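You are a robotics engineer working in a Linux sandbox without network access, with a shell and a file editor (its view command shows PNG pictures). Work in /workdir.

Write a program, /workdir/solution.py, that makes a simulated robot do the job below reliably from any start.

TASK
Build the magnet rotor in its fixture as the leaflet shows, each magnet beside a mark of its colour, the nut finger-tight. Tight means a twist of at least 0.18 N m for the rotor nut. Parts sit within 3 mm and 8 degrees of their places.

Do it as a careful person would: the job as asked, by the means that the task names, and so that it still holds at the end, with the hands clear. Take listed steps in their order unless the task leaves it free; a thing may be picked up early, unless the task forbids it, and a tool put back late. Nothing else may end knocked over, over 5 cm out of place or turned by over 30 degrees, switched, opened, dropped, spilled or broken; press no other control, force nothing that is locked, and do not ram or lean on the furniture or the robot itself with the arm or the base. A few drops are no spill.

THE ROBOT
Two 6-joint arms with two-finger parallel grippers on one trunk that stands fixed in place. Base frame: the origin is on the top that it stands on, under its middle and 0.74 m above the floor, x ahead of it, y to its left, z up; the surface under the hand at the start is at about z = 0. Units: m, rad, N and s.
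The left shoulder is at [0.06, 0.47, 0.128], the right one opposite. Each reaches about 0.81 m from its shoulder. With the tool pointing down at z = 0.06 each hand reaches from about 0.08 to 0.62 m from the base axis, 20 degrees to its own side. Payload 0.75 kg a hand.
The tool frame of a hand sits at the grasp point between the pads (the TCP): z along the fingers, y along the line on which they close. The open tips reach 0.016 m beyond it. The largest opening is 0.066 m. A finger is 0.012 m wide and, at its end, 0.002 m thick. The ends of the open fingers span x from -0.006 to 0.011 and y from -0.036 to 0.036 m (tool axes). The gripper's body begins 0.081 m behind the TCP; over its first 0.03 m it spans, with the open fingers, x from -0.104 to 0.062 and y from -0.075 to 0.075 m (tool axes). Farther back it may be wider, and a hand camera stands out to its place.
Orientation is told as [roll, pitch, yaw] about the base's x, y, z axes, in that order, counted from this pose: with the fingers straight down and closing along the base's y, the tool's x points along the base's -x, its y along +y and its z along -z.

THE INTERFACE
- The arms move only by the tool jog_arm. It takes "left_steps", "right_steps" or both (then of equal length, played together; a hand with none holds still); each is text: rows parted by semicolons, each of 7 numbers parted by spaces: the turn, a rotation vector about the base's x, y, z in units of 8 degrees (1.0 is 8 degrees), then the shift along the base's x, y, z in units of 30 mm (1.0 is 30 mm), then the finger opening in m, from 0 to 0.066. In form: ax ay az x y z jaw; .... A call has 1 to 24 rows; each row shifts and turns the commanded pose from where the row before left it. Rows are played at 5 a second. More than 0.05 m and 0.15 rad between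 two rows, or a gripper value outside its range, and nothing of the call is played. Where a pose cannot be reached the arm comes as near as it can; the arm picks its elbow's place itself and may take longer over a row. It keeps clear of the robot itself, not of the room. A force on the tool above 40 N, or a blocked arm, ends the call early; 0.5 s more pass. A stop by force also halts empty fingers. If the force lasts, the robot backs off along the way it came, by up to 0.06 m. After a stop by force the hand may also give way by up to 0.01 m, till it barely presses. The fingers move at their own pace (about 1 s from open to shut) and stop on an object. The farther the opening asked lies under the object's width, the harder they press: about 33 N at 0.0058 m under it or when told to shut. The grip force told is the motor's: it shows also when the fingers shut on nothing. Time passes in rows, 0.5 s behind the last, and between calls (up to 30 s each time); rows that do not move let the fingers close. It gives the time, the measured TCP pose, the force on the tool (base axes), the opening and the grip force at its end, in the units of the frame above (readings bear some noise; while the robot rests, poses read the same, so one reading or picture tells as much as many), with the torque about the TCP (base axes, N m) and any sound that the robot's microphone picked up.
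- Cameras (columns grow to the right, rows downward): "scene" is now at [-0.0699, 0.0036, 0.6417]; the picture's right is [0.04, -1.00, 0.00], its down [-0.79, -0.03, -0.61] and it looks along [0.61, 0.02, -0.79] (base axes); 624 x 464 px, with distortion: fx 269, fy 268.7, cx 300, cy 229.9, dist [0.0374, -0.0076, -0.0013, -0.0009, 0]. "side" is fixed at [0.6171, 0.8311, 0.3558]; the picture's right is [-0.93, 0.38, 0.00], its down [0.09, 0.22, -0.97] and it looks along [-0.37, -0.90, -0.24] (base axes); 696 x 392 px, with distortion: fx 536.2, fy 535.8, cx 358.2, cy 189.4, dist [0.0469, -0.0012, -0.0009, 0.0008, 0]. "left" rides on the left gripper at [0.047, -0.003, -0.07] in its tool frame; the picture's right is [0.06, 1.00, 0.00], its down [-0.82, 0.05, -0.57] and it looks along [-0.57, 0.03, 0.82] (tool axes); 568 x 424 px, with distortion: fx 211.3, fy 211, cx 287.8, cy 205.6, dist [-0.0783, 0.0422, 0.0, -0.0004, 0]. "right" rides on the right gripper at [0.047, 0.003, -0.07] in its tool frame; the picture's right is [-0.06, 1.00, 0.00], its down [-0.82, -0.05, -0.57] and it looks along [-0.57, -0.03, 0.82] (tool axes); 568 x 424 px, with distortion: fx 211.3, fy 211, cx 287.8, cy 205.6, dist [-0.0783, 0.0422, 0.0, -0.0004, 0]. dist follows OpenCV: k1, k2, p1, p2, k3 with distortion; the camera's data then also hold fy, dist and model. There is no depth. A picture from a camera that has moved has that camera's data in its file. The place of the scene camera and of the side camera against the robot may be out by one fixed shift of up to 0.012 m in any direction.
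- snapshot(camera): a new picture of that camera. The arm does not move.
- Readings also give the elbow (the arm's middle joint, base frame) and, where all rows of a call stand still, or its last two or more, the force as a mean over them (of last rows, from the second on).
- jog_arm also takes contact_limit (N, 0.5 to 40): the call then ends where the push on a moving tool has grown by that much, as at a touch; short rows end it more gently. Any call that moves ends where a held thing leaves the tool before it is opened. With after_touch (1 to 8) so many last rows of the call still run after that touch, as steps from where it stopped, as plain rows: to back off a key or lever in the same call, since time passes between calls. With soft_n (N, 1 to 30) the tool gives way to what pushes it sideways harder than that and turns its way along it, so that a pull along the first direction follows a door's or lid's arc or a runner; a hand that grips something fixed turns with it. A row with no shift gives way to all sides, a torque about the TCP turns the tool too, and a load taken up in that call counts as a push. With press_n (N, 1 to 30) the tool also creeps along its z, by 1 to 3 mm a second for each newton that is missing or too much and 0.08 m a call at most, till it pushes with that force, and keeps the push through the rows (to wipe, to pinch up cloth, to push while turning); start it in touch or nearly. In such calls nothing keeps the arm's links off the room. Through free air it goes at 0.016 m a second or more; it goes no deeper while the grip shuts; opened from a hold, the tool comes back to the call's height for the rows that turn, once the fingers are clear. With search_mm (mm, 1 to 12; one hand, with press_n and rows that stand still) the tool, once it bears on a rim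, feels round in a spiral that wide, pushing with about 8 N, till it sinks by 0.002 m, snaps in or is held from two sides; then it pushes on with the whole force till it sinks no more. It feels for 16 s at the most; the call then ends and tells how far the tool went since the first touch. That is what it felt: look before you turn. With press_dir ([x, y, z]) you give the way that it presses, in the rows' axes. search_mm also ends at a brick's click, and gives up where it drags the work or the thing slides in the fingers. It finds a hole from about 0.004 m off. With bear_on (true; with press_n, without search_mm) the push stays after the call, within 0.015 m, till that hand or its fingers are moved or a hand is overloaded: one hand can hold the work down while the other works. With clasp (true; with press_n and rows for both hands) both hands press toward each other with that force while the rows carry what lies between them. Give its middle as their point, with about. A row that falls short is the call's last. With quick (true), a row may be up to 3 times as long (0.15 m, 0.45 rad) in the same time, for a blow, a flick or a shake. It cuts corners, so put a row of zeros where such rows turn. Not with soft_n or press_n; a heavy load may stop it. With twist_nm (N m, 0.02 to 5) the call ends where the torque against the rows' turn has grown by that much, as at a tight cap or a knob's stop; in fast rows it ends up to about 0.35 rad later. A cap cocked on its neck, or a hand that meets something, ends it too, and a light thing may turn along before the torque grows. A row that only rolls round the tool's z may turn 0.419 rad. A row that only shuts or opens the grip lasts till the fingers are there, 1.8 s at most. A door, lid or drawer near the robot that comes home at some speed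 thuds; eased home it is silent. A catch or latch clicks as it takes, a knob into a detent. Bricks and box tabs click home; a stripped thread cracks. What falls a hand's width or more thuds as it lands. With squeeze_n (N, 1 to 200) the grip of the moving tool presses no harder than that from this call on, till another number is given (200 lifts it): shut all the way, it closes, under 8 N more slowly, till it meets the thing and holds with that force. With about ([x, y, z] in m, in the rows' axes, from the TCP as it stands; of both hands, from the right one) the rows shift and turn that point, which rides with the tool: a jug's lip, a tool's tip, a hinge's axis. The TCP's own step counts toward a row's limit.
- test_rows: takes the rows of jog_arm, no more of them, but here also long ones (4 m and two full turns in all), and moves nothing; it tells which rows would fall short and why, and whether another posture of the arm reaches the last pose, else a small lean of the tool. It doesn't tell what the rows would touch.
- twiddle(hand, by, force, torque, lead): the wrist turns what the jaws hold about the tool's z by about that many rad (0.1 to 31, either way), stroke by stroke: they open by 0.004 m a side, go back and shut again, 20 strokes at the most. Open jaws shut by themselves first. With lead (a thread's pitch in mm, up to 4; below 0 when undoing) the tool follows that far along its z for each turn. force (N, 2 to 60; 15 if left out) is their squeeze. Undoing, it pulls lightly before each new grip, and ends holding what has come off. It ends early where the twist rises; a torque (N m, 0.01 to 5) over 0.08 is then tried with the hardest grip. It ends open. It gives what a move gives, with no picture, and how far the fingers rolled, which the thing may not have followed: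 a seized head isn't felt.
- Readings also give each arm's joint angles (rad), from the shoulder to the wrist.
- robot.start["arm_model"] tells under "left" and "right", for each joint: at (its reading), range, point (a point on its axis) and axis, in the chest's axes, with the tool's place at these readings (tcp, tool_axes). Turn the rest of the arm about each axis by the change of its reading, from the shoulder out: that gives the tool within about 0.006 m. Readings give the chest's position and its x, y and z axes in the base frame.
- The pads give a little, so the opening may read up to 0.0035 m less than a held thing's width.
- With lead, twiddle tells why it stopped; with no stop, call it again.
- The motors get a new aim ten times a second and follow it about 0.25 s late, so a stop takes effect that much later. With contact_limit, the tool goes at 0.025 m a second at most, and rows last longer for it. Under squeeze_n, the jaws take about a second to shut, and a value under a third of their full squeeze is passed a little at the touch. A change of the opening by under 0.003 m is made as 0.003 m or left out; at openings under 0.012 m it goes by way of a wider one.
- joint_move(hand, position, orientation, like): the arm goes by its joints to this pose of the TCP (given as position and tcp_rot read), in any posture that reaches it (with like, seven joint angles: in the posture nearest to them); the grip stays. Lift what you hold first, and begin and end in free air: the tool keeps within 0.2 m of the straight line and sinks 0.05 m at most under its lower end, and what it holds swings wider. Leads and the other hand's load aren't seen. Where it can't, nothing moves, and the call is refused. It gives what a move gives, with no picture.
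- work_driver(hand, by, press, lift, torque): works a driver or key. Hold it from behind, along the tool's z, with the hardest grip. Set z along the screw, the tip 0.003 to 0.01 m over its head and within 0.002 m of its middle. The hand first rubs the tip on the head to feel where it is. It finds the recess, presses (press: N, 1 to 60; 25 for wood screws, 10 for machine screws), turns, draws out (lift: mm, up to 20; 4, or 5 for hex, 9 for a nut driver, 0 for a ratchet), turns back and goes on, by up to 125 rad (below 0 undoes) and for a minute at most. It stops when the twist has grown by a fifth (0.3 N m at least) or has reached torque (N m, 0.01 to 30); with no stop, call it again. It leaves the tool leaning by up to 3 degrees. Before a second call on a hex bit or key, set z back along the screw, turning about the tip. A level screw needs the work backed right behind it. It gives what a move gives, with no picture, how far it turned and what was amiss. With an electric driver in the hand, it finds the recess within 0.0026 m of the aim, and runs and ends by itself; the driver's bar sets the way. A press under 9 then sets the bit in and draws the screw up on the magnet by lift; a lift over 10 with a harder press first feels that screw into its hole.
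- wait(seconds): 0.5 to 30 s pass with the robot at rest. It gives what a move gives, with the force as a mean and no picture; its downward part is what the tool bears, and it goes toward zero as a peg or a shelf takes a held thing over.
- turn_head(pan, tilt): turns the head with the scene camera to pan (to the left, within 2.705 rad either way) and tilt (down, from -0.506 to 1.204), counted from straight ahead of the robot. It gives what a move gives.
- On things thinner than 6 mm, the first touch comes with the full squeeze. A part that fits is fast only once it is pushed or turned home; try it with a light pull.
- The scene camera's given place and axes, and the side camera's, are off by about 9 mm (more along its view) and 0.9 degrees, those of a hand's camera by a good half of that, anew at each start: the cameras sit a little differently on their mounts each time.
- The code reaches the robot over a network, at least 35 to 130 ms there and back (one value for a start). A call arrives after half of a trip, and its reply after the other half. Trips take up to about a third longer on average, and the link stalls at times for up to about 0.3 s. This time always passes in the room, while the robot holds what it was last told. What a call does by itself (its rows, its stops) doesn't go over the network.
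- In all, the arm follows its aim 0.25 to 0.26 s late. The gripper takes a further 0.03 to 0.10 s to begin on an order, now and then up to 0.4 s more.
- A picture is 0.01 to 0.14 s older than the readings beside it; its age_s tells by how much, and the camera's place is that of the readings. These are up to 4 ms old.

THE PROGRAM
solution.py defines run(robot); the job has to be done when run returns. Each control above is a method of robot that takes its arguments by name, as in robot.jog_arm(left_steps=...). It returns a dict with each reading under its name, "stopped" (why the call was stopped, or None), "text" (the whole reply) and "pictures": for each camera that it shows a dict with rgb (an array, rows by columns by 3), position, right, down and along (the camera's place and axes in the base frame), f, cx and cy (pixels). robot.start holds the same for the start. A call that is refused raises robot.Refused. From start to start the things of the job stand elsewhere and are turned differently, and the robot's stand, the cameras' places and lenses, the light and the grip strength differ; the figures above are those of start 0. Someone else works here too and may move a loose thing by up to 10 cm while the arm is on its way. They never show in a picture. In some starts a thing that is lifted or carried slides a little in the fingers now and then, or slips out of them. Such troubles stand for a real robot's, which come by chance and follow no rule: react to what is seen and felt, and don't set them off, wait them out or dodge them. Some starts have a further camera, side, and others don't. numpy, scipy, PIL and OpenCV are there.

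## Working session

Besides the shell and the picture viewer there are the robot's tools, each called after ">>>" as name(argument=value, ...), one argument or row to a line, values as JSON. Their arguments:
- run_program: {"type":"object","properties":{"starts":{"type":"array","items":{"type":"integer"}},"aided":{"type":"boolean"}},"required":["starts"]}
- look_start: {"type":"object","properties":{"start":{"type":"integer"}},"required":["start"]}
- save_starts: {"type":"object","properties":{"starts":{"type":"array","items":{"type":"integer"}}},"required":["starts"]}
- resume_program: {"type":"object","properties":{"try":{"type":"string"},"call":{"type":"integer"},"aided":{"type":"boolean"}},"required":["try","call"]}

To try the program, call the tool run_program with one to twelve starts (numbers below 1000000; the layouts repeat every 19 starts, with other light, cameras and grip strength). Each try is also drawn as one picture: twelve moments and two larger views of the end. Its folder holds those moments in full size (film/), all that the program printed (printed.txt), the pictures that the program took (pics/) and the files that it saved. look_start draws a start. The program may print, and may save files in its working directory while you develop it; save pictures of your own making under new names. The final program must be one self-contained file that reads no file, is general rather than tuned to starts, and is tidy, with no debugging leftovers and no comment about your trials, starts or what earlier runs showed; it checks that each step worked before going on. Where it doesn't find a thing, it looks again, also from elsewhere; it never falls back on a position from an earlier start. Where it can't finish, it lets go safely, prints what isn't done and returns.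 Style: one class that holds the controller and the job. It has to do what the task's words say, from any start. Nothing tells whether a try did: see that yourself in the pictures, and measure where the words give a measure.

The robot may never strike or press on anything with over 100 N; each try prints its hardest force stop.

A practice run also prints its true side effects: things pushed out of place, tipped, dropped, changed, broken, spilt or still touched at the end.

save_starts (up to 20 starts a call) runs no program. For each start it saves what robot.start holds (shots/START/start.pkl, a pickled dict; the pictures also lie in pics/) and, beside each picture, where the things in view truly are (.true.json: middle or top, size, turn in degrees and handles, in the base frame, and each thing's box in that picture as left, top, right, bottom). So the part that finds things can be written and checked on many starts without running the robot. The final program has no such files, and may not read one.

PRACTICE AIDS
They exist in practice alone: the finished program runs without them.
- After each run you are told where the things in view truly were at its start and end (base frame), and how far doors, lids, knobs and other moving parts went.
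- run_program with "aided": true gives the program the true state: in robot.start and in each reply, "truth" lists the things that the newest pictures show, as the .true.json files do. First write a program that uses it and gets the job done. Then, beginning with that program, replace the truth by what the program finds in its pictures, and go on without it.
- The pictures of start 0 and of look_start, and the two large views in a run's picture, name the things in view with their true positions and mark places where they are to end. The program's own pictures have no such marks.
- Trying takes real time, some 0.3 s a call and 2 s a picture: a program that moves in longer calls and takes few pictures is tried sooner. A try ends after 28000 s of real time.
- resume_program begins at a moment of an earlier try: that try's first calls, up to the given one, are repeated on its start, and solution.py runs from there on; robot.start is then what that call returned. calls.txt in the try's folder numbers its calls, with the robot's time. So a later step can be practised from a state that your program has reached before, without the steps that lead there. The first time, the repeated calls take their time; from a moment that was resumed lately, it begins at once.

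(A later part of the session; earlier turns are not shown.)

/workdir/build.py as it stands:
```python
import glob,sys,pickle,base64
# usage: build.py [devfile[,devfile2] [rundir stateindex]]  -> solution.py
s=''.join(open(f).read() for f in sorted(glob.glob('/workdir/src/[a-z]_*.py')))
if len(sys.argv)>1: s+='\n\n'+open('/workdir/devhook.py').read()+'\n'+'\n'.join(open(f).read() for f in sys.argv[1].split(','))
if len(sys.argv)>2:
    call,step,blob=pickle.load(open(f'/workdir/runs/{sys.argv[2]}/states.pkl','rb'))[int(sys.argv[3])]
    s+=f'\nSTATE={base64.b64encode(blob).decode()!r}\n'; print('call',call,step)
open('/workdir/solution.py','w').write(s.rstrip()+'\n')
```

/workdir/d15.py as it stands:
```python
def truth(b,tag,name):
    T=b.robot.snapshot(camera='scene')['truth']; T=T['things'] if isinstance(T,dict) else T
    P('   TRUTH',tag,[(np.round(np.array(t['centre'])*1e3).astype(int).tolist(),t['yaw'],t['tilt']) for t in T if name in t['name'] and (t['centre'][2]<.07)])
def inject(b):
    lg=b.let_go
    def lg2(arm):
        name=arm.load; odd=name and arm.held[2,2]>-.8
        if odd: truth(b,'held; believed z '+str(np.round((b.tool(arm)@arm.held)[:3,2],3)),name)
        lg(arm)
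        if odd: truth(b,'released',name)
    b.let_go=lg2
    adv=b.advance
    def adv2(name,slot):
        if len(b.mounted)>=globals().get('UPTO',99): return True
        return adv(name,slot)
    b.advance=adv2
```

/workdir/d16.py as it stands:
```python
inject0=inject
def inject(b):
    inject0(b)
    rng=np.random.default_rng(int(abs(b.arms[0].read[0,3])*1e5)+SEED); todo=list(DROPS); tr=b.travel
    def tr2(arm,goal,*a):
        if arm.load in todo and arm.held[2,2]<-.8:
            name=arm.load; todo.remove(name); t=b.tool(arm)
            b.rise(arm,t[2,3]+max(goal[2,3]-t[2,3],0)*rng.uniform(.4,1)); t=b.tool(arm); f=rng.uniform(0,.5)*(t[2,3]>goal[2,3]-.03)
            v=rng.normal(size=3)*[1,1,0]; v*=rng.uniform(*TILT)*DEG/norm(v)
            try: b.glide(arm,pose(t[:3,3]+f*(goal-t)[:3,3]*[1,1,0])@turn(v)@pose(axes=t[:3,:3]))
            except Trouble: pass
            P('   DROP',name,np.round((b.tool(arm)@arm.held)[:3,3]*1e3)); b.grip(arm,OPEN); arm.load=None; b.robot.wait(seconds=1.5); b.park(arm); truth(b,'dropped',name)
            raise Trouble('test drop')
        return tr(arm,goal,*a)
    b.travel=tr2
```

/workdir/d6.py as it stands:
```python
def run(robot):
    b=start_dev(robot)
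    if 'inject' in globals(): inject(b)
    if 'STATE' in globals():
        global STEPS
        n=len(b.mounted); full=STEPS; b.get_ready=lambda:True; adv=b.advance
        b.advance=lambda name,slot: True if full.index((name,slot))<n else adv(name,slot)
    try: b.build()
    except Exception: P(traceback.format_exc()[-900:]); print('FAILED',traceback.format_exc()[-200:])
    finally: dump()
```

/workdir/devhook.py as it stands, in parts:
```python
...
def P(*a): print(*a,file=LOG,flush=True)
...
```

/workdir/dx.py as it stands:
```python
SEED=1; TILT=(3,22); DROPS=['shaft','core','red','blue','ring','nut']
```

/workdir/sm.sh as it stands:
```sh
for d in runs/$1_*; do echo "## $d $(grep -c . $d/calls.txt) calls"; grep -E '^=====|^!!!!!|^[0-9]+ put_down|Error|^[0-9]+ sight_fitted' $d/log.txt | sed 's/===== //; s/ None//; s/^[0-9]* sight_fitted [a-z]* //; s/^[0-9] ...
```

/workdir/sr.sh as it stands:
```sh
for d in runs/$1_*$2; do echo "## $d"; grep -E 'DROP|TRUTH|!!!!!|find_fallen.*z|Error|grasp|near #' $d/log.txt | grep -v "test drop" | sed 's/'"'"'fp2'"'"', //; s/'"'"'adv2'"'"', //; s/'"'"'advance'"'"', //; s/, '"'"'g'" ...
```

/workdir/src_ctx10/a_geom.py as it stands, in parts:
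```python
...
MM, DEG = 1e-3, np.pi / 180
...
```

```bash
cd /workdir && grep -n "=====\|!!!!!\|DROP\|TRUTH" runs/049_start82/log.txt | cut -c1-200 | head -20; ls runs | tail -20; df -h . | tail -1
```

```text
3:===== shaft None [0]
30:   DROP shaft [404. 131.  45.]
31:   TRUTH dropped [([420, 318, 23], -117.0, 107)]
32:!!!!! test drop ['fp2', 'advance', 'mount', 'tr2']
33:===== shaft None [1]
38:!!!!! the shaft is not where it seemed to be ['fp2', 'advance', 'fetch', 'pick_loose']
39:===== shaft None [2]
45:!!!!! the shaft is not where it seemed to be ['fp2', 'advance', 'fetch', 'pick_loose']
46:===== shaft None [3]
52:!!!!! the shaft is not where it seemed to be ['fp2', 'advance', 'fetch', 'pick_loose']
53:===== shaft None [4]
58:!!!!! the shaft is not where it seemed to be ['fp2', 'advance', 'fetch', 'pick_loose']
59:===== shaft None [5]
63:!!!!! the left arm was stopped: it came too near the robot's body ['fp2', 'advance', 'fetch', 'pick_loose', 'tr2', 'g', 'travel', 'glide', 'play']
64:===== shaft None [6]
65:===== shaft None [7]
73:!!!!! the shaft is not where it seemed to be ['fp2', 'advance', 'fetch', 'pick_loose']
74:===== shaft None [8]
79:!!!!! the shaft is not where it seemed to be ['fp2', 'advance', 'fetch', 'pick_loose']
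80:===== shaft None [9]
045_start86
045_start87
046_start88
046_start89
046_start90
046_start91
046_start92
046_start93
046_start94
046_start95
046_start96
046_start97
046_start98
046_start99
047_start98
048_start96
049_start77
049_start78
049_start81
049_start82
/dev/vda        252G   22G   60G  27% /
```

```bash
cd /workdir && echo "SEED=1; TILT=(3,22); DROPS=[]; UPTO=3" > dx.py && python build.py d6.py,d15.py,d16.py,dx.py 049_start77 4
```

```text
call 182 ('core', None)
```

>>> resume_program(
  try="049_start77",
  call=182,
  aided=true,
)

```text
start 77: the program ran to its end; ended at 392 s after 130 calls; force stops 0; side effects: none; picture: runs/050_start77/film.png
truly, at the start (base frame, m): collared shaft middle [0.179, 0.198, 0.066], turned -153.0 degrees; rotor core middle [-0.075, 0.245, 0.02], turned 172.0 degrees; red magnet middle [0.099, -0.116, 0.026], turned -90.0 degrees; blue magnet middle [0.151, -0.116, 0.026], turned -90.0 degrees; red magnet middle [0.099, -0.16, 0.026], turned -90.0 degrees; blue magnet middle [0.151, -0.16, 0.026], turned -90.0 degrees; red magnet middle [0.099, -0.204, 0.026], turned -90.0 degrees; blue magnet middle [0.151, -0.204, 0.026], turned -90.0 degrees; balance ring middle [0.29, 0.099, 0.005], turned -122.0 degrees; rotor nut middle [0.109, -0.056, 0.006], turned -108.0 degrees; leaflet middle [0.501, -0.051, 0.133], turned -99.0 degrees
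truly, at the end (base frame, m): collared shaft middle [0.16, 0.05, 0.07], turned -89.0 degrees; rotor core middle [0.16, 0.05, 0.078], turned -90.0 degrees; red magnet middle [0.171, 0.069, 0.078], turned 60.0 degrees; blue magnet middle [0.151, -0.116, 0.026], turned -90.0 degrees; red magnet middle [0.099, -0.16, 0.026], turned -90.0 degrees; blue magnet middle [0.151, -0.16, 0.026], turned -90.0 degrees; red magnet middle [0.099, -0.204, 0.026], turned -90.0 degrees; blue magnet middle [0.151, -0.204, 0.026], turned -90.0 degrees; balance ring middle [0.29, 0.099, 0.005], turned -122.0 degrees; rotor nut middle [0.109, -0.056, 0.006], turned -108.0 degrees
Not done: fitting the red magnet, red magnet, blue magnet, blue magnet, blue magnet, ring, nut.
```

```bash
cd /workdir && cut -c1-220 runs/050_start77/log.txt | head -40;  echo "SEED=1; TILT=(3,22); DROPS=[]; UPTO=1" > dx.py && python build.py d6.py,d15.py,d16.py,dx.py 049_start82 1
```

```text
===== core None [0]
232 survey fixture[156  52] tray[ 120 -160] stand[138 226] core[ 88 190] ring[282 102] nut[102 -54]
232 plan_pick core left direct=True lean 0
242 sight #0 l core_edges q1.00 [-1.4  3.4  2.1] [5.  1.3 1.4]
242 plan_pick core left direct=True lean 0
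248 sight #1 l core_edges q1.00 [ 0.3 -0.2  0.4] [ 0.5 -0.1 -0. ]
249 sight #2 l core_edges q1.00 [-0.  -0.1  0. ] [-0.1 -0.   0. ]
254 sink None (-0.1,-0.4,26.2|4) (-0.4,0.7,22.3|5) (-0.3,1.0,18.0|5) (-0.4,0.9,14.1|5) (-0.3,0.8,10.3|5) (-0.2,-0.3,7.2|4) F5 e2.26
259 sink None (-0.2,-0.3,7.2|4) (-0.1,-0.7,5.5|5) (-0.3,0.2,3.7|5) (-0.2,0.1,2.2|5) (-0.0,0.2,0.6|5) (-0.2,0.1,-1.5|4) F4 e2.27
262 held #3 core q0.99 w57.3 [-0.  -0.3  0.1] [-0.1  0.4  0.1]
270 held #4 core q0.99 w57.3 [-0. -0. -0.] [-0.  0.  0.]
   jump [ 0.8  0.3 -0.1 -0.8  0.   0.9] now [0.5 0.3 0.2 0.8 0.5 1.4] [157.  49.]
270 sight #5 l rotor_edges1() q1.00 [ 0. -0.  0.] [-0.  0. -0.]
272 held #6 core q0.99 w57.3 [ 0. -0. -0.] [ 0. -0. -0.]
272 sight #7 l rotor_edges1() q0.99 [ 0.  -0.1  0.1] [-0.1  0.4 -0.1]
276 sink core (-0.3,-1.4,80.8|-2) (-1.0,-0.8,78.3|-2) (-1.1,-0.5,76.9|-1) (0.2,-0.5,75.5|-2) (-0.2,0.1,73.3|-1) F8 e1.43
282 sink core (-0.2,0.1,73.3|-1) (-0.0,0.6,72.1|-1) (-0.0,-0.3,71.4|-1) (0.1,0.3,69.3|-3) (0.2,-0.2,69.1|-1) (0.4,-0.9,67.9|-1) (-0.1,0.4,64.7|-3) F7 e1.46
300 sink core (-0.1,0.4,64.7|-3) (-0.1,0.4,62.1|-1) (-0.4,0.2,58.7|-1) (-0.2,0.1,55.4|-0) (-0.4,0.5,52.4|-1) (-0.3,0.4,49.3|-0) (-0.3,0.1,44.5|-1) (-0.5,-0.5,42.5|2) (-1.4,-0.1,37.1|-0) (-1.7,0.1,34.2|-1) (-1.6,-0.3,30.3
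===== core None [1]
   jump [-0.2 -0.1 -0.   1.2 -0.  -0.1] now [0.6 0.2 0.2 1.6 0.5 1.7] [152.  47.]
307 sight #8 l rotor_edges11 q0.90 [-5.4 -1.8  0. ] [ 0.1 -0.2  0.1]
307 sight_fitted core h -1.6
===== red 1 [2]
307 plan_pick red right direct=True lean 0
324 sight #9 r rotor_edges2() q0.96 [ 4.4 -0.9  0. ] [-0.  -0.   0.5]
328 sight #10 r tray_edges q0.94 [ 0.9  1.8 -0.8] [ 0.3 -0.3  0.5]
332 sight #11 r magnet_edgesred0.016 q1.00 [0.2 1.8 0. ] [-1.2 -0.   0.8]
334 sight #12 r magnet_edgesred0.016 q0.91 [-0.6  0.6  2.9] [ 2.4 -0.6 -0.5]
336 sink None (-1.1,0.1,14.1|4) (-1.1,1.2,11.1|4) (-1.1,0.6,7.6|4) F5 e1.98
341 sink None (-1.1,0.6,7.6|4) (-0.8,0.1,5.7|5) (-0.6,0.3,4.3|4) (0.4,-0.0,1.7|4) (0.5,0.4,0.6|5) (0.5,-0.5,-1.9|4) F5 e2.00
344 held #13 red q0.69 w3.8 [-0.3 -0.1  0.4] [ 0.1  1.1 -0. ]
358 held #14 red q0.62 w3.8 [ 0.  0. -0.] [ 0. -0. -0.]
358 sight #15 r core_edges0 q0.94 [ 0.1 -1.6 -0. ] [0.  0.  0.2]
360 held #16 red q0.72 w3.8 [ 0. -0.  0.] [-0. -0. -0.]
360 sight #17 r core_edges0 q0.90 [ 0.1 -0.3 -0.1] [0.1 0.2 0.3]
364 sink red (-0.8,0.4,47.4|2) (-0.7,0.3,45.0|5) (0.5,0.1,42.9|5) (0.2,-0.6,40.9|5) F27 e0.67
368 sink red (0.2,-0.6,40.9|5) (0.5,-0.3,40.7|3) (0.6,0.3,39.5|5) (-0.0,-0.3,35.2|5) (0.0,-0.0,35.3|3) (0.1,0.4,33.8|4) F23 e0.70
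371 sink red (0.1,0.4,33.8|4) (0.1,-0.3,27.9|4) (0.1,0.0,24.7|3) (0.1,-0.2,23.7|4) F26 e0.76
----- red 1 [3]
380 sight #18 r core_edges0 q0.95 [ 0.1  0.1 -0. ] [0.  0.1 0. ]
call 65 ('shaft', None)
```

>>> resume_program(
  try="049_start82",
  call=65,
  aided=true,
)

```text
start 82: the program ran to its end; ended at 357 s after 192 calls; force stops 0; side effects: none; picture: runs/051_start82/film.png
truly, at the start (base frame, m): collared shaft middle [0.404, 0.146, 0.06], turned 32.0 degrees; rotor core middle [0.417, -0.032, 0.02], turned -18.0 degrees; red magnet middle [0.249, -0.166, 0.026], turned -90.0 degrees; blue magnet middle [0.301, -0.166, 0.026], turned -90.0 degrees; red magnet middle [0.249, -0.21, 0.026], turned -90.0 degrees; blue magnet middle [0.301, -0.21, 0.026], turned -90.0 degrees; red magnet middle [0.249, -0.254, 0.026], turned -90.0 degrees; blue magnet middle [0.301, -0.254, 0.026], turned -90.0 degrees; balance ring middle [0.359, 0.395, 0.005], turned 118.0 degrees; rotor nut middle [0.48, -0.234, 0.006], turned -174.0 degrees; leaflet middle [0.621, 0.08, 0.133], turned -92.0 degrees
truly, at the end (base frame, m): collared shaft middle [0.31, 0.0, 0.07], turned -87.0 degrees; rotor core middle [0.417, -0.032, 0.02], turned -18.0 degrees; red magnet middle [0.249, -0.166, 0.026], turned -90.0 degrees; blue magnet middle [0.301, -0.166, 0.026], turned -90.0 degrees; red magnet middle [0.249, -0.21, 0.026], turned -90.0 degrees; blue magnet middle [0.301, -0.21, 0.026], turned -90.0 degrees; red magnet middle [0.249, -0.254, 0.026], turned -90.0 degrees; blue magnet middle [0.301, -0.254, 0.026], turned -90.0 degrees; balance ring middle [0.359, 0.395, 0.005], turned 118.0 degrees; rotor nut middle [0.48, -0.234, 0.006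], turned -174.0 degrees
Not done: fitting the core, red magnet, red magnet, red magnet, blue magnet, blue magnet, blue magnet, ring, nut.
```

```bash
cd /workdir && cut -c1-200 runs/051_start82/log.txt | grep -v "sink\|held" | head -60;  echo "SEED=1; TILT=(3,22); DROPS=[]" > dx.py && python build.py d6.py,d15.py,d16.py,dx.py 046_start91 12; grep -n "=====\|!!!!!" runs/046_start91/log.txt | tail -18 | cut -c1-160
```

```text
===== shaft None [0]
94 survey fixture[318  -6] tray[ 282 -220] stand[308 174] shaft[448 322] core[430 -36] ring[364 404] nut[ 494 -242]
94 plan_pick shaft left direct=True lean 0
101 sight #0 l shaft_edges q0.35 NONE [424.1 315.  -27.6] [-1.5 -2.   0. ]
101 find_fallen #1 shaft [470. 296.  36.] z[-0.9   0.31 -0.3 ] y[-0.31 -0.95 -0.04]
135 near #2 q0.57 [0.8 0.3 3.7] [-0.  -0.3 -0.3] z[-0.9   0.31 -0.31] floor -7.6 lean 0 j[ 0.43  0.17  1.86 -0.04  1.1   0.03]
137 near #3 q0.63 [ 0.8  0.  -1.4] [ 0.3  0.9 -0.1] z[-0.9   0.32 -0.29] floor -7.1 lean 0 j[ 0.43  0.19  1.89 -0.05  1.05  0.03]
150 grasp w15.3
   TRUTH released [([153, 16, 23], 163.0, 107)]
182 put_down {'core': array([430., -36.]), 'ring': array([364., 404.]), 'nut': array([ 494., -242.]), 'shaft': array([153., -50.])}
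186 near #7 q0.83 [ 2.3  4.5 -6.8] [0.5 0.3 1.1] z[ 0.13  0.95 -0.3 ] floor -7.5 lean 44 j[ 1.22  0.1   2.16  1.05  0.38 -1.5 ]
189 near #8 q0.70 [-0.   0.3  0. ] [0.4 0.1 0.2] z[ 0.13  0.95 -0.29] floor -6.7 lean 45 j[ 1.22  0.14  2.21  1.29  0.34 -1.74]
210 grasp w15.3
   TRUTH released [([167, 5, 60], 3.0, 0)]
244 put_down {'core': array([430., -36.]), 'ring': array([364., 404.]), 'nut': array([ 494., -242.]), 'shaft': array([180.,  -3.])}
254 survey fixture[318  -6] tray[ 282 -220] stand[308 174] shaft[170  -2] core[430 -36] ring[364 404] nut[ 494 -242]
254 plan_pick shaft left direct=True lean 0
264 sight #12 l shaft_edges q0.81 [-2.7  4.5 -0.1] [-0. -0. -0.]
271 sight #13 l shaft_edges q0.83 [1.2 1.8 0.3] [ 0. -0.  0.]
273 sight #14 l shaft_edges q0.89 [-0.6  0.3 -0.2] [-0.  -0.   0.1]
275 sight #15 l shaft_edges q0.81 [-0.  -0.2  0.1] [ 0.  0. -0.]
277 sight #16 l shaft_edges q0.85 [-0.3 -0.8 -0.1] [ 0. -0. -0.]
279 sight #17 l shaft_edges q0.88 [-0.  -0.2  0.2] [-0.  0. -0.]
281 sight #18 l shaft_edges q0.89 [0.5 0.1 0.3] [-0.   0.1 -0. ]
283 sight #19 l shaft_edges q0.89 [ 0.4 -0.4 -0.2] [-0. -0. -0.]
285 sight #20 l shaft_edges q0.88 [0.1 0.2 0.1] [ 0. -0. -0.]
287 sight #21 l shaft_edges q0.88 [-0.1  0.3  0.2] [-0.  -0.1  0. ]
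289 sight #22 l shaft_edges q0.83 [ 0.3  0.4 -0.3] [-0. -0. -0.]
291 sight #23 l shaft_edges q0.83 [-0.1  0.2  0. ] [-0.   0.1  0. ]
293 sight #24 l shaft_edges q0.90 [ 0.1  0.7 -0.2] [-0.  0.  0.]
293 find_key -2 True
293 plan_pick shaft left direct=True lean 0
295 sight #25 l shaft_edges q0.88 [ 0.1  0.1 -0.2] [-0. -0.  0.]
297 sight #26 l shaft_edges q0.84 [-0.3 -0.1  0.2] [-0. -0.  0.]
315 sight #30 l rotor_edges0() q1.00 [ 0.1 -0.2  0. ] [ 0.  0. -0.]
323 sight #32 l rotor_edges0() q1.00 [-0.   0.1 -0. ] [-0.  -0.1  0. ]
===== shaft None [1]
348 sight #33 l rotor_edges01 q0.99 [-0.2 -0.4  0.1] [ 0.2 -0.1  0.1]
348 sight_fitted shaft h -0.7
call 450 ('blue', 0)
181:===== blue 0 [13]
192:!!!!! the fingers did not close on the blue ['fp2', 'advance', 'fetch', 'pick_loose', 'grasp']
193:===== blue 0 [14]
204:!!!!! the fingers did not close on the blue ['fp2', 'advance', 'fetch', 'pick_loose', 'grasp']
205:===== blue 0 [15]
209:!!!!! the right arm was stopped: stopped in row 7 (right hand): the force on the tool passed its limit at 40 N (the readings are from after the stop); the c
210:===== blue 0 [16]
215:!!!!! the right arm was stopped: stopped in row 2 (right hand): the force on the tool passed its limit at 43 N (the readings are from after the stop); the c
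216:===== blue 0 [17]
221:!!!!! the right arm was stopped: stopped in row 2 (right hand): the force on the tool passed its limit at 44 N (the readings are from after the stop); the c
222:===== blue 0 [18]
227:!!!!! the right arm was stopped: stopped in row 3 (right hand): the force on the tool passed its limit at 44 N (the readings are from after the stop); the c
228:===== blue 0 [19]
233:!!!!! the right arm was stopped: stopped in row 3 (right hand): the force on the tool passed its limit at 45 N (the readings are from after the stop); the c
234:===== blue 0 [20]
239:!!!!! the right arm was stopped: stopped in row 3 (right hand): the force on the tool passed its limit at 54 N (the readings are from after the stop); the c
240:===== blue 0 [21]
245:!!!!! the right arm was stopped: stopped in row 3 (right hand): the force on the tool passed its limit at 43 N (the readings are from after the stop); the c
```

>>> resume_program(
  try="046_start91",
  call=450,
  aided=true,
)

```text
start 91: the program ran to its end; ended at 1370 s after 554 calls; force stops 0; side effects: none; picture: runs/052_start91/film.png
truly, at the start (base frame, m): collared shaft middle [0.155, 0.312, 0.06], turned -47.0 degrees; rotor core middle [0.241, 0.138, 0.02], turned -38.0 degrees; red magnet middle [0.049, -0.116, 0.026], turned -90.0 degrees; blue magnet middle [0.101, -0.116, 0.026], turned -90.0 degrees; red magnet middle [0.049, -0.16, 0.026], turned -90.0 degrees; blue magnet middle [0.101, -0.16, 0.026], turned -90.0 degrees; red magnet middle [0.049, -0.204, 0.026], turned -90.0 degrees; blue magnet middle [0.101, -0.204, 0.026], turned -90.0 degrees; balance ring middle [0.263, 0.343, 0.005], turned -169.0 degrees; rotor nut middle [0.175, 0.032, 0.006], turned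 -121.0 degrees; leaflet middle [0.439, 0.072, 0.133], turned -99.0 degrees
truly, at the end (base frame, m): collared shaft middle [0.11, 0.05, 0.07], turned -94.0 degrees; rotor core middle [0.11, 0.049, 0.078], turned -95.0 degrees; red magnet middle [0.122, 0.066, 0.078], turned -125.0 degrees; blue magnet middle [0.131, 0.047, 0.078], turned 175.0 degrees; red magnet middle [0.089, 0.051, 0.078], turned 175.0 degrees; blue magnet middle [0.101, 0.068, 0.078], turned -64.0 degrees; red magnet middle [0.119, 0.03, 0.078], turned 115.0 degrees; blue magnet middle [0.098, 0.032, 0.078], turned 55.0 degrees; balance ring middle [0.11, 0.049, 0.103], turned 149.0 degrees; rotor nut middle [0.11, 0.05, 0.113], turned 137.0 degrees; leaflet middle [0.439, 0.072, 0.133], turned -99.0 degrees
The rotor is built and its nut is tight.
```

```bash
cd /workdir && sh sm.sh 052; sh sr.sh 052; grep "roll" runs/052_start91/log.txt | tail -16 | cut -c1-120; cp -r src src_ctx10b
```

```text
## runs/052_start91 1004 calls
blue 0 [0];put_down;blue 0 [1] h0.0;blue 2 [2] h-2.0;blue 4 [4] h0.0;ring [6] h-2.0;nut [8];put_down h9.9 h9.6 h8.9 h7.6 h7.3 h6.6 h5.4 h5.1 h4.4 h3.2 h2.7 h1.5 h1.2 h2.2;

## runs/052_start91
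find_fallen #1 blue [233. -16. -1.] z[0.83 0.56 0.01] y[-0.56 0.83 0. ];#2 q1.00 floor -2.6 lean 45;#3 q0.98 floor -2.3 lean 45;grasp w3.8;held; believed z [ 0.011 -0. 1. ] [([235, 91, 20], 150.0, 1), ];released [([235, 91, 20], 150.0, 0), ];

The rotor is built and its nut is tight.
1332 roll 1 True j1.67 w23.4 M0.41 F[ 0.1 -0.8 -0.6]
1334 roll 1 True j1.65 w23.4 M0.37 F[-0.5 -3.9  1.8]
1334 roll 1 True j1.62 w23.4 M0.32 F[-0.3 -3.7  3.4]
1336 roll 1 True j1.61 w23.8 M0.4 F[-2.1  5.4 -4. ]
1336 roll 1 True j1.59 w23.8 M0.33 F[ 0.3 -4.   2.8]
1338 roll 1 True j1.56 w23.8 M0.34 F[-1.6 -0.4  0.2]
1338 roll 1 True j1.54 w24.1 M0.35 F[-2.   5.7 -2.6]
1339 roll -1 True j1.54 w24.1 M0.27 F[-2.4  5.8 -3.7]
1340 roll -1 True j1.54 w24.1 M0.18 F[-1.4  4.1 -3.9]
1341 roll -1 True j1.55 w24.1 M0.05 F[-1.6  2.2 -0.6]
1342 roll -1 True j1.57 w23.8 M0.04 F[-1.6  1.4 -0.2]
1343 roll -1 True j1.58 w23.8 M0.05 F[-0.9  1.5 -0.9]
1344 roll -1 True j1.60 w23.8 M0.02 F[-1.6  1.4 -1. ]
1345 roll -1 True j1.61 w23.4 M0.02 F[-0.2  2.  -0.6]
1346 roll -1 True j1.62 w23.4 M0.05 F[-1.1  1.7  0.9]
1347 roll -1 True j1.64 w23.4 M-0.02 F[-0.6  0.7 -0.6]
```

```bash
cd /workdir && ls runs/045_start80; tail -3 runs/045_start80/calls.txt | cut -c1-300; cat d12.py; grep -l TRUTH runs/04[3-6]_*/log.txt | head; ls runs/045_start80/pics | tail -4; ls runs/045_start80/film
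```

```text
calls.txt
film
film.png
log.txt
pics
printed.txt
solution.py
states.pkl
views.pk2
940 1204.4 s jog_arm
941 1206.4 s jog_arm
942 1208.0 s jog_arm
def inject(b):
    def truth(tag):
        T=b.robot.snapshot(camera='scene')['truth']; T=T['things'] if isinstance(T,dict) else T
        print(tag,[(t['name'][-5:],t['yaw']) for t in T if t['name'][-3:] in('ore','aft','nut','ing')],b.post[0].twist,round(b.post[0].joints[5]/DEG,1))
    c=b.centre_rotor
    def c2(arm): truth('tight'); c(arm); truth('centred')
    b.centre_rotor=c2
957_right.json
957_right.png
995_right.json
995_right.png
00_0s.png
01_43s.png
02_92s.png
03_152s.png
04_227s.png
05_336s.png
06_461s.png
07_602s.png
08_724s.png
09_849s.png
10_1020s.png
11_1208s.png
```

```bash
cd /workdir && cat > d12.py <<'EOF'
def inject(b):
    def truth(tag):
        T=b.robot.snapshot(camera='scene')['truth']; T=T['things'] if isinstance(T,dict) else T
        a=b.post[0]; P('YAW',tag,[t['yaw'] for t in T if t['name'][-3:] in('ore','aft','nut')],a.twist,round(a.chain.sense*a.joints[5]/DEG,1),round(a.width*1e3,1))
    c=b.centre_rotor
    def c2(arm):
        truth('tight'); r=b.roll
        def r2(*a,**k): x=r(*a,**k); truth('back'); return x
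        b.roll=r2
        try: c(arm)
        finally: b.roll=r
    b.centre_rotor=c2
    t=b.tighten
    def t2(arm): truth('before'); t(arm)
    b.tighten=t2
    w=b.withdraw
    def w2():
        r=w(); T=b.robot.snapshot(camera='scene')['truth']; T=T['things'] if isinstance(T,dict) else T
        P('YAW end',[t['yaw'] for t in T if t['name'][-3:] in('ore','aft','nut')]); return r
    b.withdraw=w2
EOF
python build.py d6.py,d12.py
```

```text
(no output)
```

>>> run_program(
  starts=[108,109,110,111,112,113,114,115,116,117,118,119],
  aided=true,
)

```text
start 108: the program ran to its end; ended at 995 s after 831 calls; force stops 0; side effects: none; picture: runs/053_start108/film.png
truly, at the start (base frame, m): collared shaft middle [0.124, -0.077, 0.06], turned 140.0 degrees; rotor core middle [0.16, 0.09, 0.02], turned 33.0 degrees; red magnet middle [0.149, -0.166, 0.026], turned -90.0 degrees; blue magnet middle [0.201, -0.166, 0.026], turned -90.0 degrees; red magnet middle [0.149, -0.21, 0.026], turned -90.0 degrees; blue magnet middle [0.201, -0.21, 0.026], turned -90.0 degrees; red magnet middle [0.149, -0.254, 0.026], turned -90.0 degrees; blue magnet middle [0.201, -0.254, 0.026], turned -90.0 degrees; balance ring middle [0.251, 0.236, 0.005], turned -158.0 degrees; rotor nut middle [0.25, -0.12, 0.006], turned 9.0 degrees; leaflet middle [0.5, -0.051, 0.133], turned -83.0 degrees
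truly, at the end (base frame, m): collared shaft middle [0.21, 0.0, 0.07], turned -90.0 degrees; rotor core middle [0.21, 0.0, 0.078], turned -89.0 degrees; red magnet middle [0.221, 0.018, 0.078], turned 61.0 degrees; blue magnet middle [0.231, 0.0, 0.078], turned 1.0 degrees; red magnet middle [0.189, 0.0, 0.078], turned 1.0 degrees; blue magnet middle [0.2, 0.018, 0.078], turned -60.0 degrees; red magnet middle [0.221, -0.018, 0.078], turned -59.0 degrees; blue magnet middle [0.2, -0.018, 0.078], turned 61.0 degrees; balance ring middle [0.21, 0.0, 0.103], turned -109.0 degrees; rotor nut middle [0.21, 0.0, 0.113], turned 57.0 degrees
The rotor is built and its nut is tight.

start 109: the program ran to its end; ended at 1487 s after 1028 calls; force stops 0; side effects: none; picture: runs/053_start109/film.png
truly, at the start (base frame, m): collared shaft middle [0.344, 0.337, 0.06], turned 136.0 degrees; rotor core middle [0.177, 0.276, 0.02], turned 164.0 degrees; red magnet middle [0.199, -0.066, 0.026], turned -90.0 degrees; blue magnet middle [0.251, -0.066, 0.026], turned -90.0 degrees; red magnet middle [0.199, -0.11, 0.026], turned -90.0 degrees; blue magnet middle [0.251, -0.11, 0.026], turned -90.0 degrees; red magnet middle [0.199, -0.154, 0.026], turned -90.0 degrees; blue magnet middle [0.251, -0.154, 0.026], turned -90.0 degrees; balance ring middle [0.348, 0.12, 0.005], turned -126.0 degrees; rotor nut middle [0.348, 0.0, 0.006], turned 177.0 degrees; leaflet middle [0.6, 0.104, 0.133], turned -85.0 degrees
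truly, at the end (base frame, m): collared shaft middle [0.26, 0.1, 0.07], turned -90.0 degrees; rotor core middle [0.26, 0.1, 0.078], turned -91.0 degrees; red magnet middle [0.271, 0.118, 0.078], turned -120.0 degrees; blue magnet middle [0.281, 0.1, 0.078], turned 179.0 degrees; red magnet middle [0.239, 0.101, 0.078], turned 179.0 degrees; blue magnet middle [0.25, 0.119, 0.078], turned 119.0 degrees; red magnet middle [0.27, 0.082, 0.078], turned 119.0 degrees; blue magnet middle [0.249, 0.082, 0.078], turned -121.0 degrees; balance ring middle [0.26, 0.1, 0.103], turned -165.0 degrees; rotor nut middle [0.26, 0.1, 0.113], turned 159.0 degrees
The rotor is built and its nut is tight.

start 110: the program ran to its end; ended at 1214 s after 897 calls; force stops 0; side effects: none; picture: runs/053_start110/film.png
truly, at the start (base frame, m): collared shaft middle [0.155, 0.312, 0.06], turned -47.0 degrees; rotor core middle [0.241, 0.138, 0.02], turned -38.0 degrees; red magnet middle [0.049, -0.116, 0.026], turned -90.0 degrees; blue magnet middle [0.101, -0.116, 0.026], turned -90.0 degrees; red magnet middle [0.049, -0.16, 0.026], turned -90.0 degrees; blue magnet middle [0.101, -0.16, 0.026], turned -90.0 degrees; red magnet middle [0.049, -0.204, 0.026], turned -90.0 degrees; blue magnet middle [0.101, -0.204, 0.026], turned -90.0 degrees; balance ring middle [0.263, 0.343, 0.005], turned -169.0 degrees; rotor nut middle [0.175, 0.032, 0.006], turned -121.0 degrees; leaflet middle [0.439, 0.072, 0.133], turned -99.0 degrees
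truly, at the end (base frame, m): collared shaft middle [0.11, 0.05, 0.07], turned -89.0 degrees; rotor core middle [0.11, 0.05, 0.078], turned -90.0 degrees; red magnet middle [0.121, 0.068, 0.078], turned 60.0 degrees; blue magnet middle [0.131, 0.05, 0.078], turned 0.0 degrees; red magnet middle [0.089, 0.05, 0.078], turned 179.0 degrees; blue magnet middle [0.1, 0.068, 0.078], turned -60.0 degrees; red magnet middle [0.121, 0.032, 0.078], turned 120.0 degrees; blue magnet middle [0.1, 0.032, 0.078], turned 60.0 degrees; balance ring middle [0.11, 0.05, 0.103], turned 152.0 degrees; rotor nut middle [0.11, 0.05, 0.113], turned -161.0 degrees; leaflet middle [0.439, 0.072, 0.133], turned -99.0 degrees
Trouble: the nut is no longer where it was
The rotor is built and its nut is tight.

start 111: the program ran to its end; ended at 1238 s after 944 calls; force stops 0; side effects: none; picture: runs/053_start111/film.png
truly, at the start (base frame, m): collared shaft middle [0.17, 0.04, 0.06], turned 102.0 degrees; rotor core middle [0.364, 0.017, 0.02], turned -31.0 degrees; red magnet middle [0.199, -0.266, 0.026], turned -90.0 degrees; blue magnet middle [0.251, -0.266, 0.026], turned -90.0 degrees; red magnet middle [0.199, -0.31, 0.026], turned -90.0 degrees; blue magnet middle [0.251, -0.31, 0.026], turned -90.0 degrees; red magnet middle [0.199, -0.354, 0.026], turned -90.0 degrees; blue magnet middle [0.251, -0.354, 0.026], turned -90.0 degrees; balance ring middle [0.318, 0.17, 0.005], turned -35.0 degrees; rotor nut middle [0.265, -0.227, 0.006], turned -27.0 degrees
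truly, at the end (base frame, m): collared shaft middle [0.26, -0.1, 0.07], turned -91.0 degrees; rotor core middle [0.26, -0.1, 0.078], turned -91.0 degrees; red magnet middle [0.271, -0.082, 0.078], turned 59.0 degrees; blue magnet middle [0.281, -0.1, 0.078], turned -1.0 degrees; red magnet middle [0.24, -0.1, 0.078], turned -1.0 degrees; blue magnet middle [0.25, -0.082, 0.078], turned -61.0 degrees; red magnet middle [0.271, -0.118, 0.078], turned -61.0 degrees; blue magnet middle [0.25, -0.118, 0.078], turned -121.0 degrees; balance ring middle [0.26, -0.1, 0.103], turned -56.0 degrees; rotor nut middle [0.26, -0.1, 0.113], turned 96.0 degrees
Trouble: the right arm was stopped: stopped in row 7 (right hand): the held thing left the tool; the commanded pose is now the measured one
Trouble: the right arm was stopped: stopped in row 4 (right hand): the held thing left the tool; the commanded pose is now the measured one
Trouble: the nut is no longer where it was
The rotor is built and its nut is tight.

start 112: the program ran to its end; ended at 970 s after 756 calls; force stops 0; side effects: none; picture: runs/053_start112/film.png
truly, at the start (base frame, m): collared shaft middle [0.232, 0.233, 0.06], turned 118.0 degrees; rotor core middle [0.134, 0.32, 0.02], turned -144.0 degrees; red magnet middle [0.099, -0.216, 0.026], turned -90.0 degrees; blue magnet middle [0.151, -0.216, 0.026], turned -90.0 degrees; red magnet middle [0.099, -0.26, 0.026], turned -90.0 degrees; blue magnet middle [0.151, -0.26, 0.026], turned -90.0 degrees; red magnet middle [0.099, -0.304, 0.026], turned -90.0 degrees; blue magnet middle [0.151, -0.304, 0.026], turned -90.0 degrees; balance ring middle [0.071, 0.125, 0.005], turned 120.0 degrees; rotor nut middle [0.211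, -0.309, 0.006], turned 39.0 degrees; leaflet middle [0.403, -0.105, 0.133], turned -79.0 degrees
truly, at the end (base frame, m): collared shaft middle [0.16, -0.05, 0.07], turned -90.0 degrees; rotor core middle [0.16, -0.05, 0.078], turned -91.0 degrees; red magnet middle [0.171, -0.032, 0.078], turned 59.0 degrees; blue magnet middle [0.181, -0.05, 0.078], turned -1.0 degrees; red magnet middle [0.139, -0.05, 0.078], turned -2.0 degrees; blue magnet middle [0.15, -0.032, 0.078], turned -61.0 degrees; red magnet middle [0.17, -0.068, 0.078], turned -61.0 degrees; blue magnet middle [0.149, -0.068, 0.078], turned 59.0 degrees; balance ring middle [0.16, -0.05, 0.103], turned -155.0 degrees; rotor nut middle [0.16, -0.05, 0.113], turned 57.0 degrees; leaflet middle [0.403, -0.105, 0.133], turned -79.0 degrees
The rotor is built and its nut is tight.

start 113: the program ran to its end; ended at 1086 s after 812 calls; force stops 0; side effects: none; picture: runs/053_start113/film.png
truly, at the start (base frame, m): collared shaft middle [0.157, -0.073, 0.06], turned -120.0 degrees; rotor core middle [0.366, 0.09, 0.02], turned -171.0 degrees; red magnet middle [0.249, -0.166, 0.026], turned -90.0 degrees; blue magnet middle [0.301, -0.166, 0.026], turned -90.0 degrees; red magnet middle [0.249, -0.21, 0.026], turned -90.0 degrees; blue magnet middle [0.301, -0.21, 0.026], turned -90.0 degrees; red magnet middle [0.249, -0.254, 0.026], turned -90.0 degrees; blue magnet middle [0.301, -0.254, 0.026], turned -90.0 degrees; balance ring middle [0.142, 0.13, 0.005], turned -5.0 degrees; rotor nut middle [0.323, -0.083, 0.006], turned -165.0 degrees
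truly, at the end (base frame, m): collared shaft middle [0.31, 0.0, 0.07], turned -89.0 degrees; rotor core middle [0.31, 0.0, 0.078], turned -90.0 degrees; red magnet middle [0.321, 0.018, 0.078], turned -120.0 degrees; blue magnet middle [0.331, -0.001, 0.078], turned -180.0 degrees; red magnet middle [0.289, -0.001, 0.078], turned 0.0 degrees; blue magnet middle [0.3, 0.018, 0.078], turned -60.0 degrees; red magnet middle [0.321, -0.018, 0.078], turned 120.0 degrees; blue magnet middle [0.3, -0.019, 0.078], turned -120.0 degrees; balance ring middle [0.31, 0.0, 0.103], turned 31.0 degrees; rotor nut middle [0.31, 0.0, 0.113], turned 160.0 degrees
The rotor is built and its nut is tight.

start 114: the program ran to its end; ended at 1161 s after 840 calls; force stops 0; side effects: none; picture: runs/053_start114/film.png
truly, at the start (base frame, m): collared shaft middle [0.295, -0.2, 0.06], turned -121.0 degrees; rotor core middle [0.263, 0.075, 0.02], turned -37.0 degrees; red magnet middle [0.149, -0.266, 0.026], turned -90.0 degrees; blue magnet middle [0.201, -0.266, 0.026], turned -90.0 degrees; red magnet middle [0.149, -0.31, 0.026], turned -90.0 degrees; blue magnet middle [0.201, -0.31, 0.026], turned -90.0 degrees; red magnet middle [0.149, -0.354, 0.026], turned -90.0 degrees; blue magnet middle [0.201, -0.354, 0.026], turned -90.0 degrees; balance ring middle [0.292, 0.218, 0.005], turned 112.0 degrees; rotor nut middle [0.202, -0.195, 0.006], turned -6.0 degrees; leaflet middle [0.533, -0.206, 0.133], turned -105.0 degrees
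truly, at the end (base frame, m): collared shaft middle [0.21, -0.1, 0.07], turned -91.0 degrees; rotor core middle [0.21, -0.1, 0.078], turned -91.0 degrees; red magnet middle [0.221, -0.082, 0.078], turned 60.0 degrees; blue magnet middle [0.231, -0.1, 0.078], turned -1.0 degrees; red magnet middle [0.189, -0.1, 0.078], turned 0.0 degrees; blue magnet middle [0.2, -0.082, 0.078], turned -61.0 degrees; red magnet middle [0.22, -0.118, 0.078], turned 119.0 degrees; blue magnet middle [0.199, -0.118, 0.078], turned 59.0 degrees; balance ring middle [0.21, -0.1, 0.103], turned 112.0 degrees; rotor nut middle [0.21, -0.1, 0.113], turned 112.0 degrees; leaflet middle [0.533, -0.206, 0.133], turned -105.0 degrees
The rotor is built and its nut is tight.

start 115: the program ran to its end; ended at 1046 s after 812 calls; force stops 0; side effects: none; picture: runs/053_start115/film.png
truly, at the start (base frame, m): collared shaft middle [0.179, 0.198, 0.066], turned -153.0 degrees; rotor core middle [-0.075, 0.245, 0.02], turned 172.0 degrees; red magnet middle [0.099, -0.116, 0.026], turned -90.0 degrees; blue magnet middle [0.151, -0.116, 0.026], turned -90.0 degrees; red magnet middle [0.099, -0.16, 0.026], turned -90.0 degrees; blue magnet middle [0.151, -0.16, 0.026], turned -90.0 degrees; red magnet middle [0.099, -0.204, 0.026], turned -90.0 degrees; blue magnet middle [0.151, -0.204, 0.026], turned -90.0 degrees; balance ring middle [0.29, 0.099, 0.005], turned -122.0 degrees; rotor nut middle [0.109, -0.056, 0.006], turned -108.0 degrees; leaflet middle [0.501, -0.052, 0.133], turned -99.0 degrees
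truly, at the end (base frame, m): collared shaft middle [0.16, 0.05, 0.07], turned -90.0 degrees; rotor core middle [0.16, 0.05, 0.078], turned -91.0 degrees; red magnet middle [0.171, 0.068, 0.078], turned -120.0 degrees; blue magnet middle [0.181, 0.05, 0.078], turned 0.0 degrees; red magnet middle [0.139, 0.05, 0.078], turned 0.0 degrees; blue magnet middle [0.15, 0.068, 0.078], turned 120.0 degrees; red magnet middle [0.171, 0.032, 0.078], turned -60.0 degrees; blue magnet middle [0.149, 0.032, 0.078], turned 59.0 degrees; balance ring middle [0.16, 0.05, 0.103], turned -144.0 degrees; rotor nut middle [0.16, 0.05, 0.113], turned -44.0 degrees
The rotor is built and its nut is tight.

start 116: the program ran to its end; ended at 995 s after 813 calls; force stops 0; side effects: none; picture: runs/053_start116/film.png
truly, at the start (base frame, m): collared shaft middle [0.227, 0.152, 0.06], turned 60.0 degrees; rotor core middle [0.244, 0.243, 0.02], turned -19.0 degrees; red magnet middle [0.049, -0.166, 0.026], turned -90.0 degrees; blue magnet middle [0.101, -0.166, 0.026], turned -90.0 degrees; red magnet middle [0.049, -0.21, 0.026], turned -90.0 degrees; blue magnet middle [0.101, -0.21, 0.026], turned -90.0 degrees; red magnet middle [0.049, -0.254, 0.026], turned -90.0 degrees; blue magnet middle [0.101, -0.254, 0.026], turned -90.0 degrees; balance ring middle [0.252, -0.007, 0.005], turned -12.0 degrees; rotor nut middle [0.227, -0.234, 0.006], turned -161.0 degrees; leaflet middle [0.44, -0.059, 0.133], turned -82.0 degrees
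truly, at the end (base frame, m): collared shaft middle [0.11, 0.0, 0.07], turned -91.0 degrees; rotor core middle [0.11, 0.0, 0.078], turned -91.0 degrees; red magnet middle [0.121, 0.018, 0.078], turned -121.0 degrees; blue magnet middle [0.131, 0.0, 0.078], turned -1.0 degrees; red magnet middle [0.089, 0.0, 0.078], turned 179.0 degrees; blue magnet middle [0.1, 0.018, 0.078], turned -61.0 degrees; red magnet middle [0.12, -0.018, 0.078], turned 119.0 degrees; blue magnet middle [0.099, -0.018, 0.078], turned -121.0 degrees; balance ring middle [0.11, 0.0, 0.103], turned 31.0 degrees; rotor nut middle [0.11, 0.0, 0.113], turned 156.0 degrees; leaflet middle [0.44, -0.059, 0.133], turned -82.0 degrees
The rotor is built and its nut is tight.

start 117: the program ran to its end; ended at 1444 s after 1027 calls; force stops 0; side effects: none; picture: runs/053_start117/film.png
truly, at the start (base frame, m): collared shaft middle [0.278, 0.015, 0.06], turned -176.0 degrees; rotor core middle [0.345, 0.145, 0.02], turned -2.0 degrees; red magnet middle [0.149, -0.066, 0.026], turned -90.0 degrees; blue magnet middle [0.201, -0.066, 0.026], turned -90.0 degrees; red magnet middle [0.149, -0.11, 0.026], turned -90.0 degrees; blue magnet middle [0.201, -0.11, 0.026], turned -90.0 degrees; red magnet middle [0.149, -0.154, 0.026], turned -90.0 degrees; blue magnet middle [0.201, -0.154, 0.026], turned -90.0 degrees; balance ring middle [0.324, 0.336, 0.005], turned 130.0 degrees; rotor nut middle [0.345, -0.031, 0.006], turned -144.0 degrees; leaflet middle [0.535, 0.113, 0.133], turned -95.0 degrees
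truly, at the end (base frame, m): collared shaft middle [0.21, 0.1, 0.07], turned -90.0 degrees; rotor core middle [0.21, 0.1, 0.078], turned -90.0 degrees; red magnet middle [0.22, 0.118, 0.078], turned -120.0 degrees; blue magnet middle [0.231, 0.1, 0.078], turned 180.0 degrees; red magnet middle [0.189, 0.1, 0.078], turned 180.0 degrees; blue magnet middle [0.199, 0.119, 0.078], turned 120.0 degrees; red magnet middle [0.22, 0.082, 0.078], turned 120.0 degrees; blue magnet middle [0.199, 0.082, 0.078], turned -120.0 degrees; balance ring middle [0.21, 0.1, 0.103], turned 90.0 degrees; rotor nut middle [0.21, 0.1, 0.112], turned 35.0 degrees
The rotor is built and its nut is tight.

start 118: the program ran to its end; ended at 1248 s after 911 calls; force stops 0; side effects: none; picture: runs/053_start118/film.png
truly, at the start (base frame, m): collared shaft middle [0.433, 0.143, 0.06], turned -127.0 degrees; rotor core middle [0.311, 0.261, 0.02], turned 79.0 degrees; red magnet middle [0.249, -0.216, 0.026], turned -90.0 degrees; blue magnet middle [0.301, -0.216, 0.026], turned -90.0 degrees; red magnet middle [0.249, -0.26, 0.026], turned -90.0 degrees; blue magnet middle [0.301, -0.26, 0.026], turned -90.0 degrees; red magnet middle [0.249, -0.304, 0.026], turned -90.0 degrees; blue magnet middle [0.301, -0.304, 0.026], turned -90.0 degrees; balance ring middle [0.414, -0.017, 0.005], turned 2.0 degrees; rotor nut middle [0.378, -0.237, 0.006], turned -126.0 degrees; leaflet middle [0.608, 0.058, 0.133], turned -89.0 degrees
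truly, at the end (base frame, m): collared shaft middle [0.31, -0.05, 0.07], turned -91.0 degrees; rotor core middle [0.31, -0.051, 0.078], turned -92.0 degrees; red magnet middle [0.322, -0.033, 0.078], turned 58.0 degrees; blue magnet middle [0.331, -0.051, 0.078], turned -2.0 degrees; red magnet middle [0.289, -0.049, 0.078], turned -2.0 degrees; blue magnet middle [0.3, -0.032, 0.078], turned -63.0 degrees; red magnet middle [0.32, -0.069, 0.078], turned -63.0 degrees; blue magnet middle [0.299, -0.068, 0.078], turned -122.0 degrees; balance ring middle [0.31, -0.051, 0.103], turned -20.0 degrees; rotor nut middle [0.31, -0.05, 0.113], turned -83.0 degrees
The rotor is built and its nut is tight.

start 119: the program ran to its end; ended at 1004 s after 783 calls; force stops 0; side effects: none; picture: runs/053_start119/film.png
truly, at the start (base frame, m): collared shaft middle [0.149, -0.102, 0.06], turned -114.0 degrees; rotor core middle [0.052, 0.253, 0.02], turned -87.0 degrees; red magnet middle [0.149, -0.216, 0.026], turned -90.0 degrees; blue magnet middle [0.201, -0.216, 0.026], turned -90.0 degrees; red magnet middle [0.149, -0.26, 0.026], turned -90.0 degrees; blue magnet middle [0.201, -0.26, 0.026], turned -90.0 degrees; red magnet middle [0.149, -0.304, 0.026], turned -90.0 degrees; blue magnet middle [0.201, -0.304, 0.026], turned -90.0 degrees; balance ring middle [0.178, 0.284, 0.005], turned 105.0 degrees; rotor nut middle [0.3, -0.098, 0.006], turned 67.0 degrees; leaflet middle [0.482, -0.087, 0.133], turned -74.0 degrees
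truly, at the end (base frame, m): collared shaft middle [0.21, -0.05, 0.07], turned -90.0 degrees; rotor core middle [0.21, -0.051, 0.078], turned -91.0 degrees; red magnet middle [0.221, -0.033, 0.078], turned 59.0 degrees; blue magnet middle [0.231, -0.051, 0.078], turned -1.0 degrees; red magnet middle [0.189, -0.05, 0.078], turned -1.0 degrees; blue magnet middle [0.2, -0.032, 0.078], turned -61.0 degrees; red magnet middle [0.22, -0.069, 0.078], turned -61.0 degrees; blue magnet middle [0.199, -0.069, 0.078], turned 59.0 degrees; balance ring middle [0.21, -0.051, 0.103], turned -53.0 degrees; rotor nut middle [0.21, -0.05, 0.113], turned 117.0 degrees; leaflet middle [0.482, -0.087, 0.133], turned -74.0 degrees
The rotor is built and its nut is tight.
```

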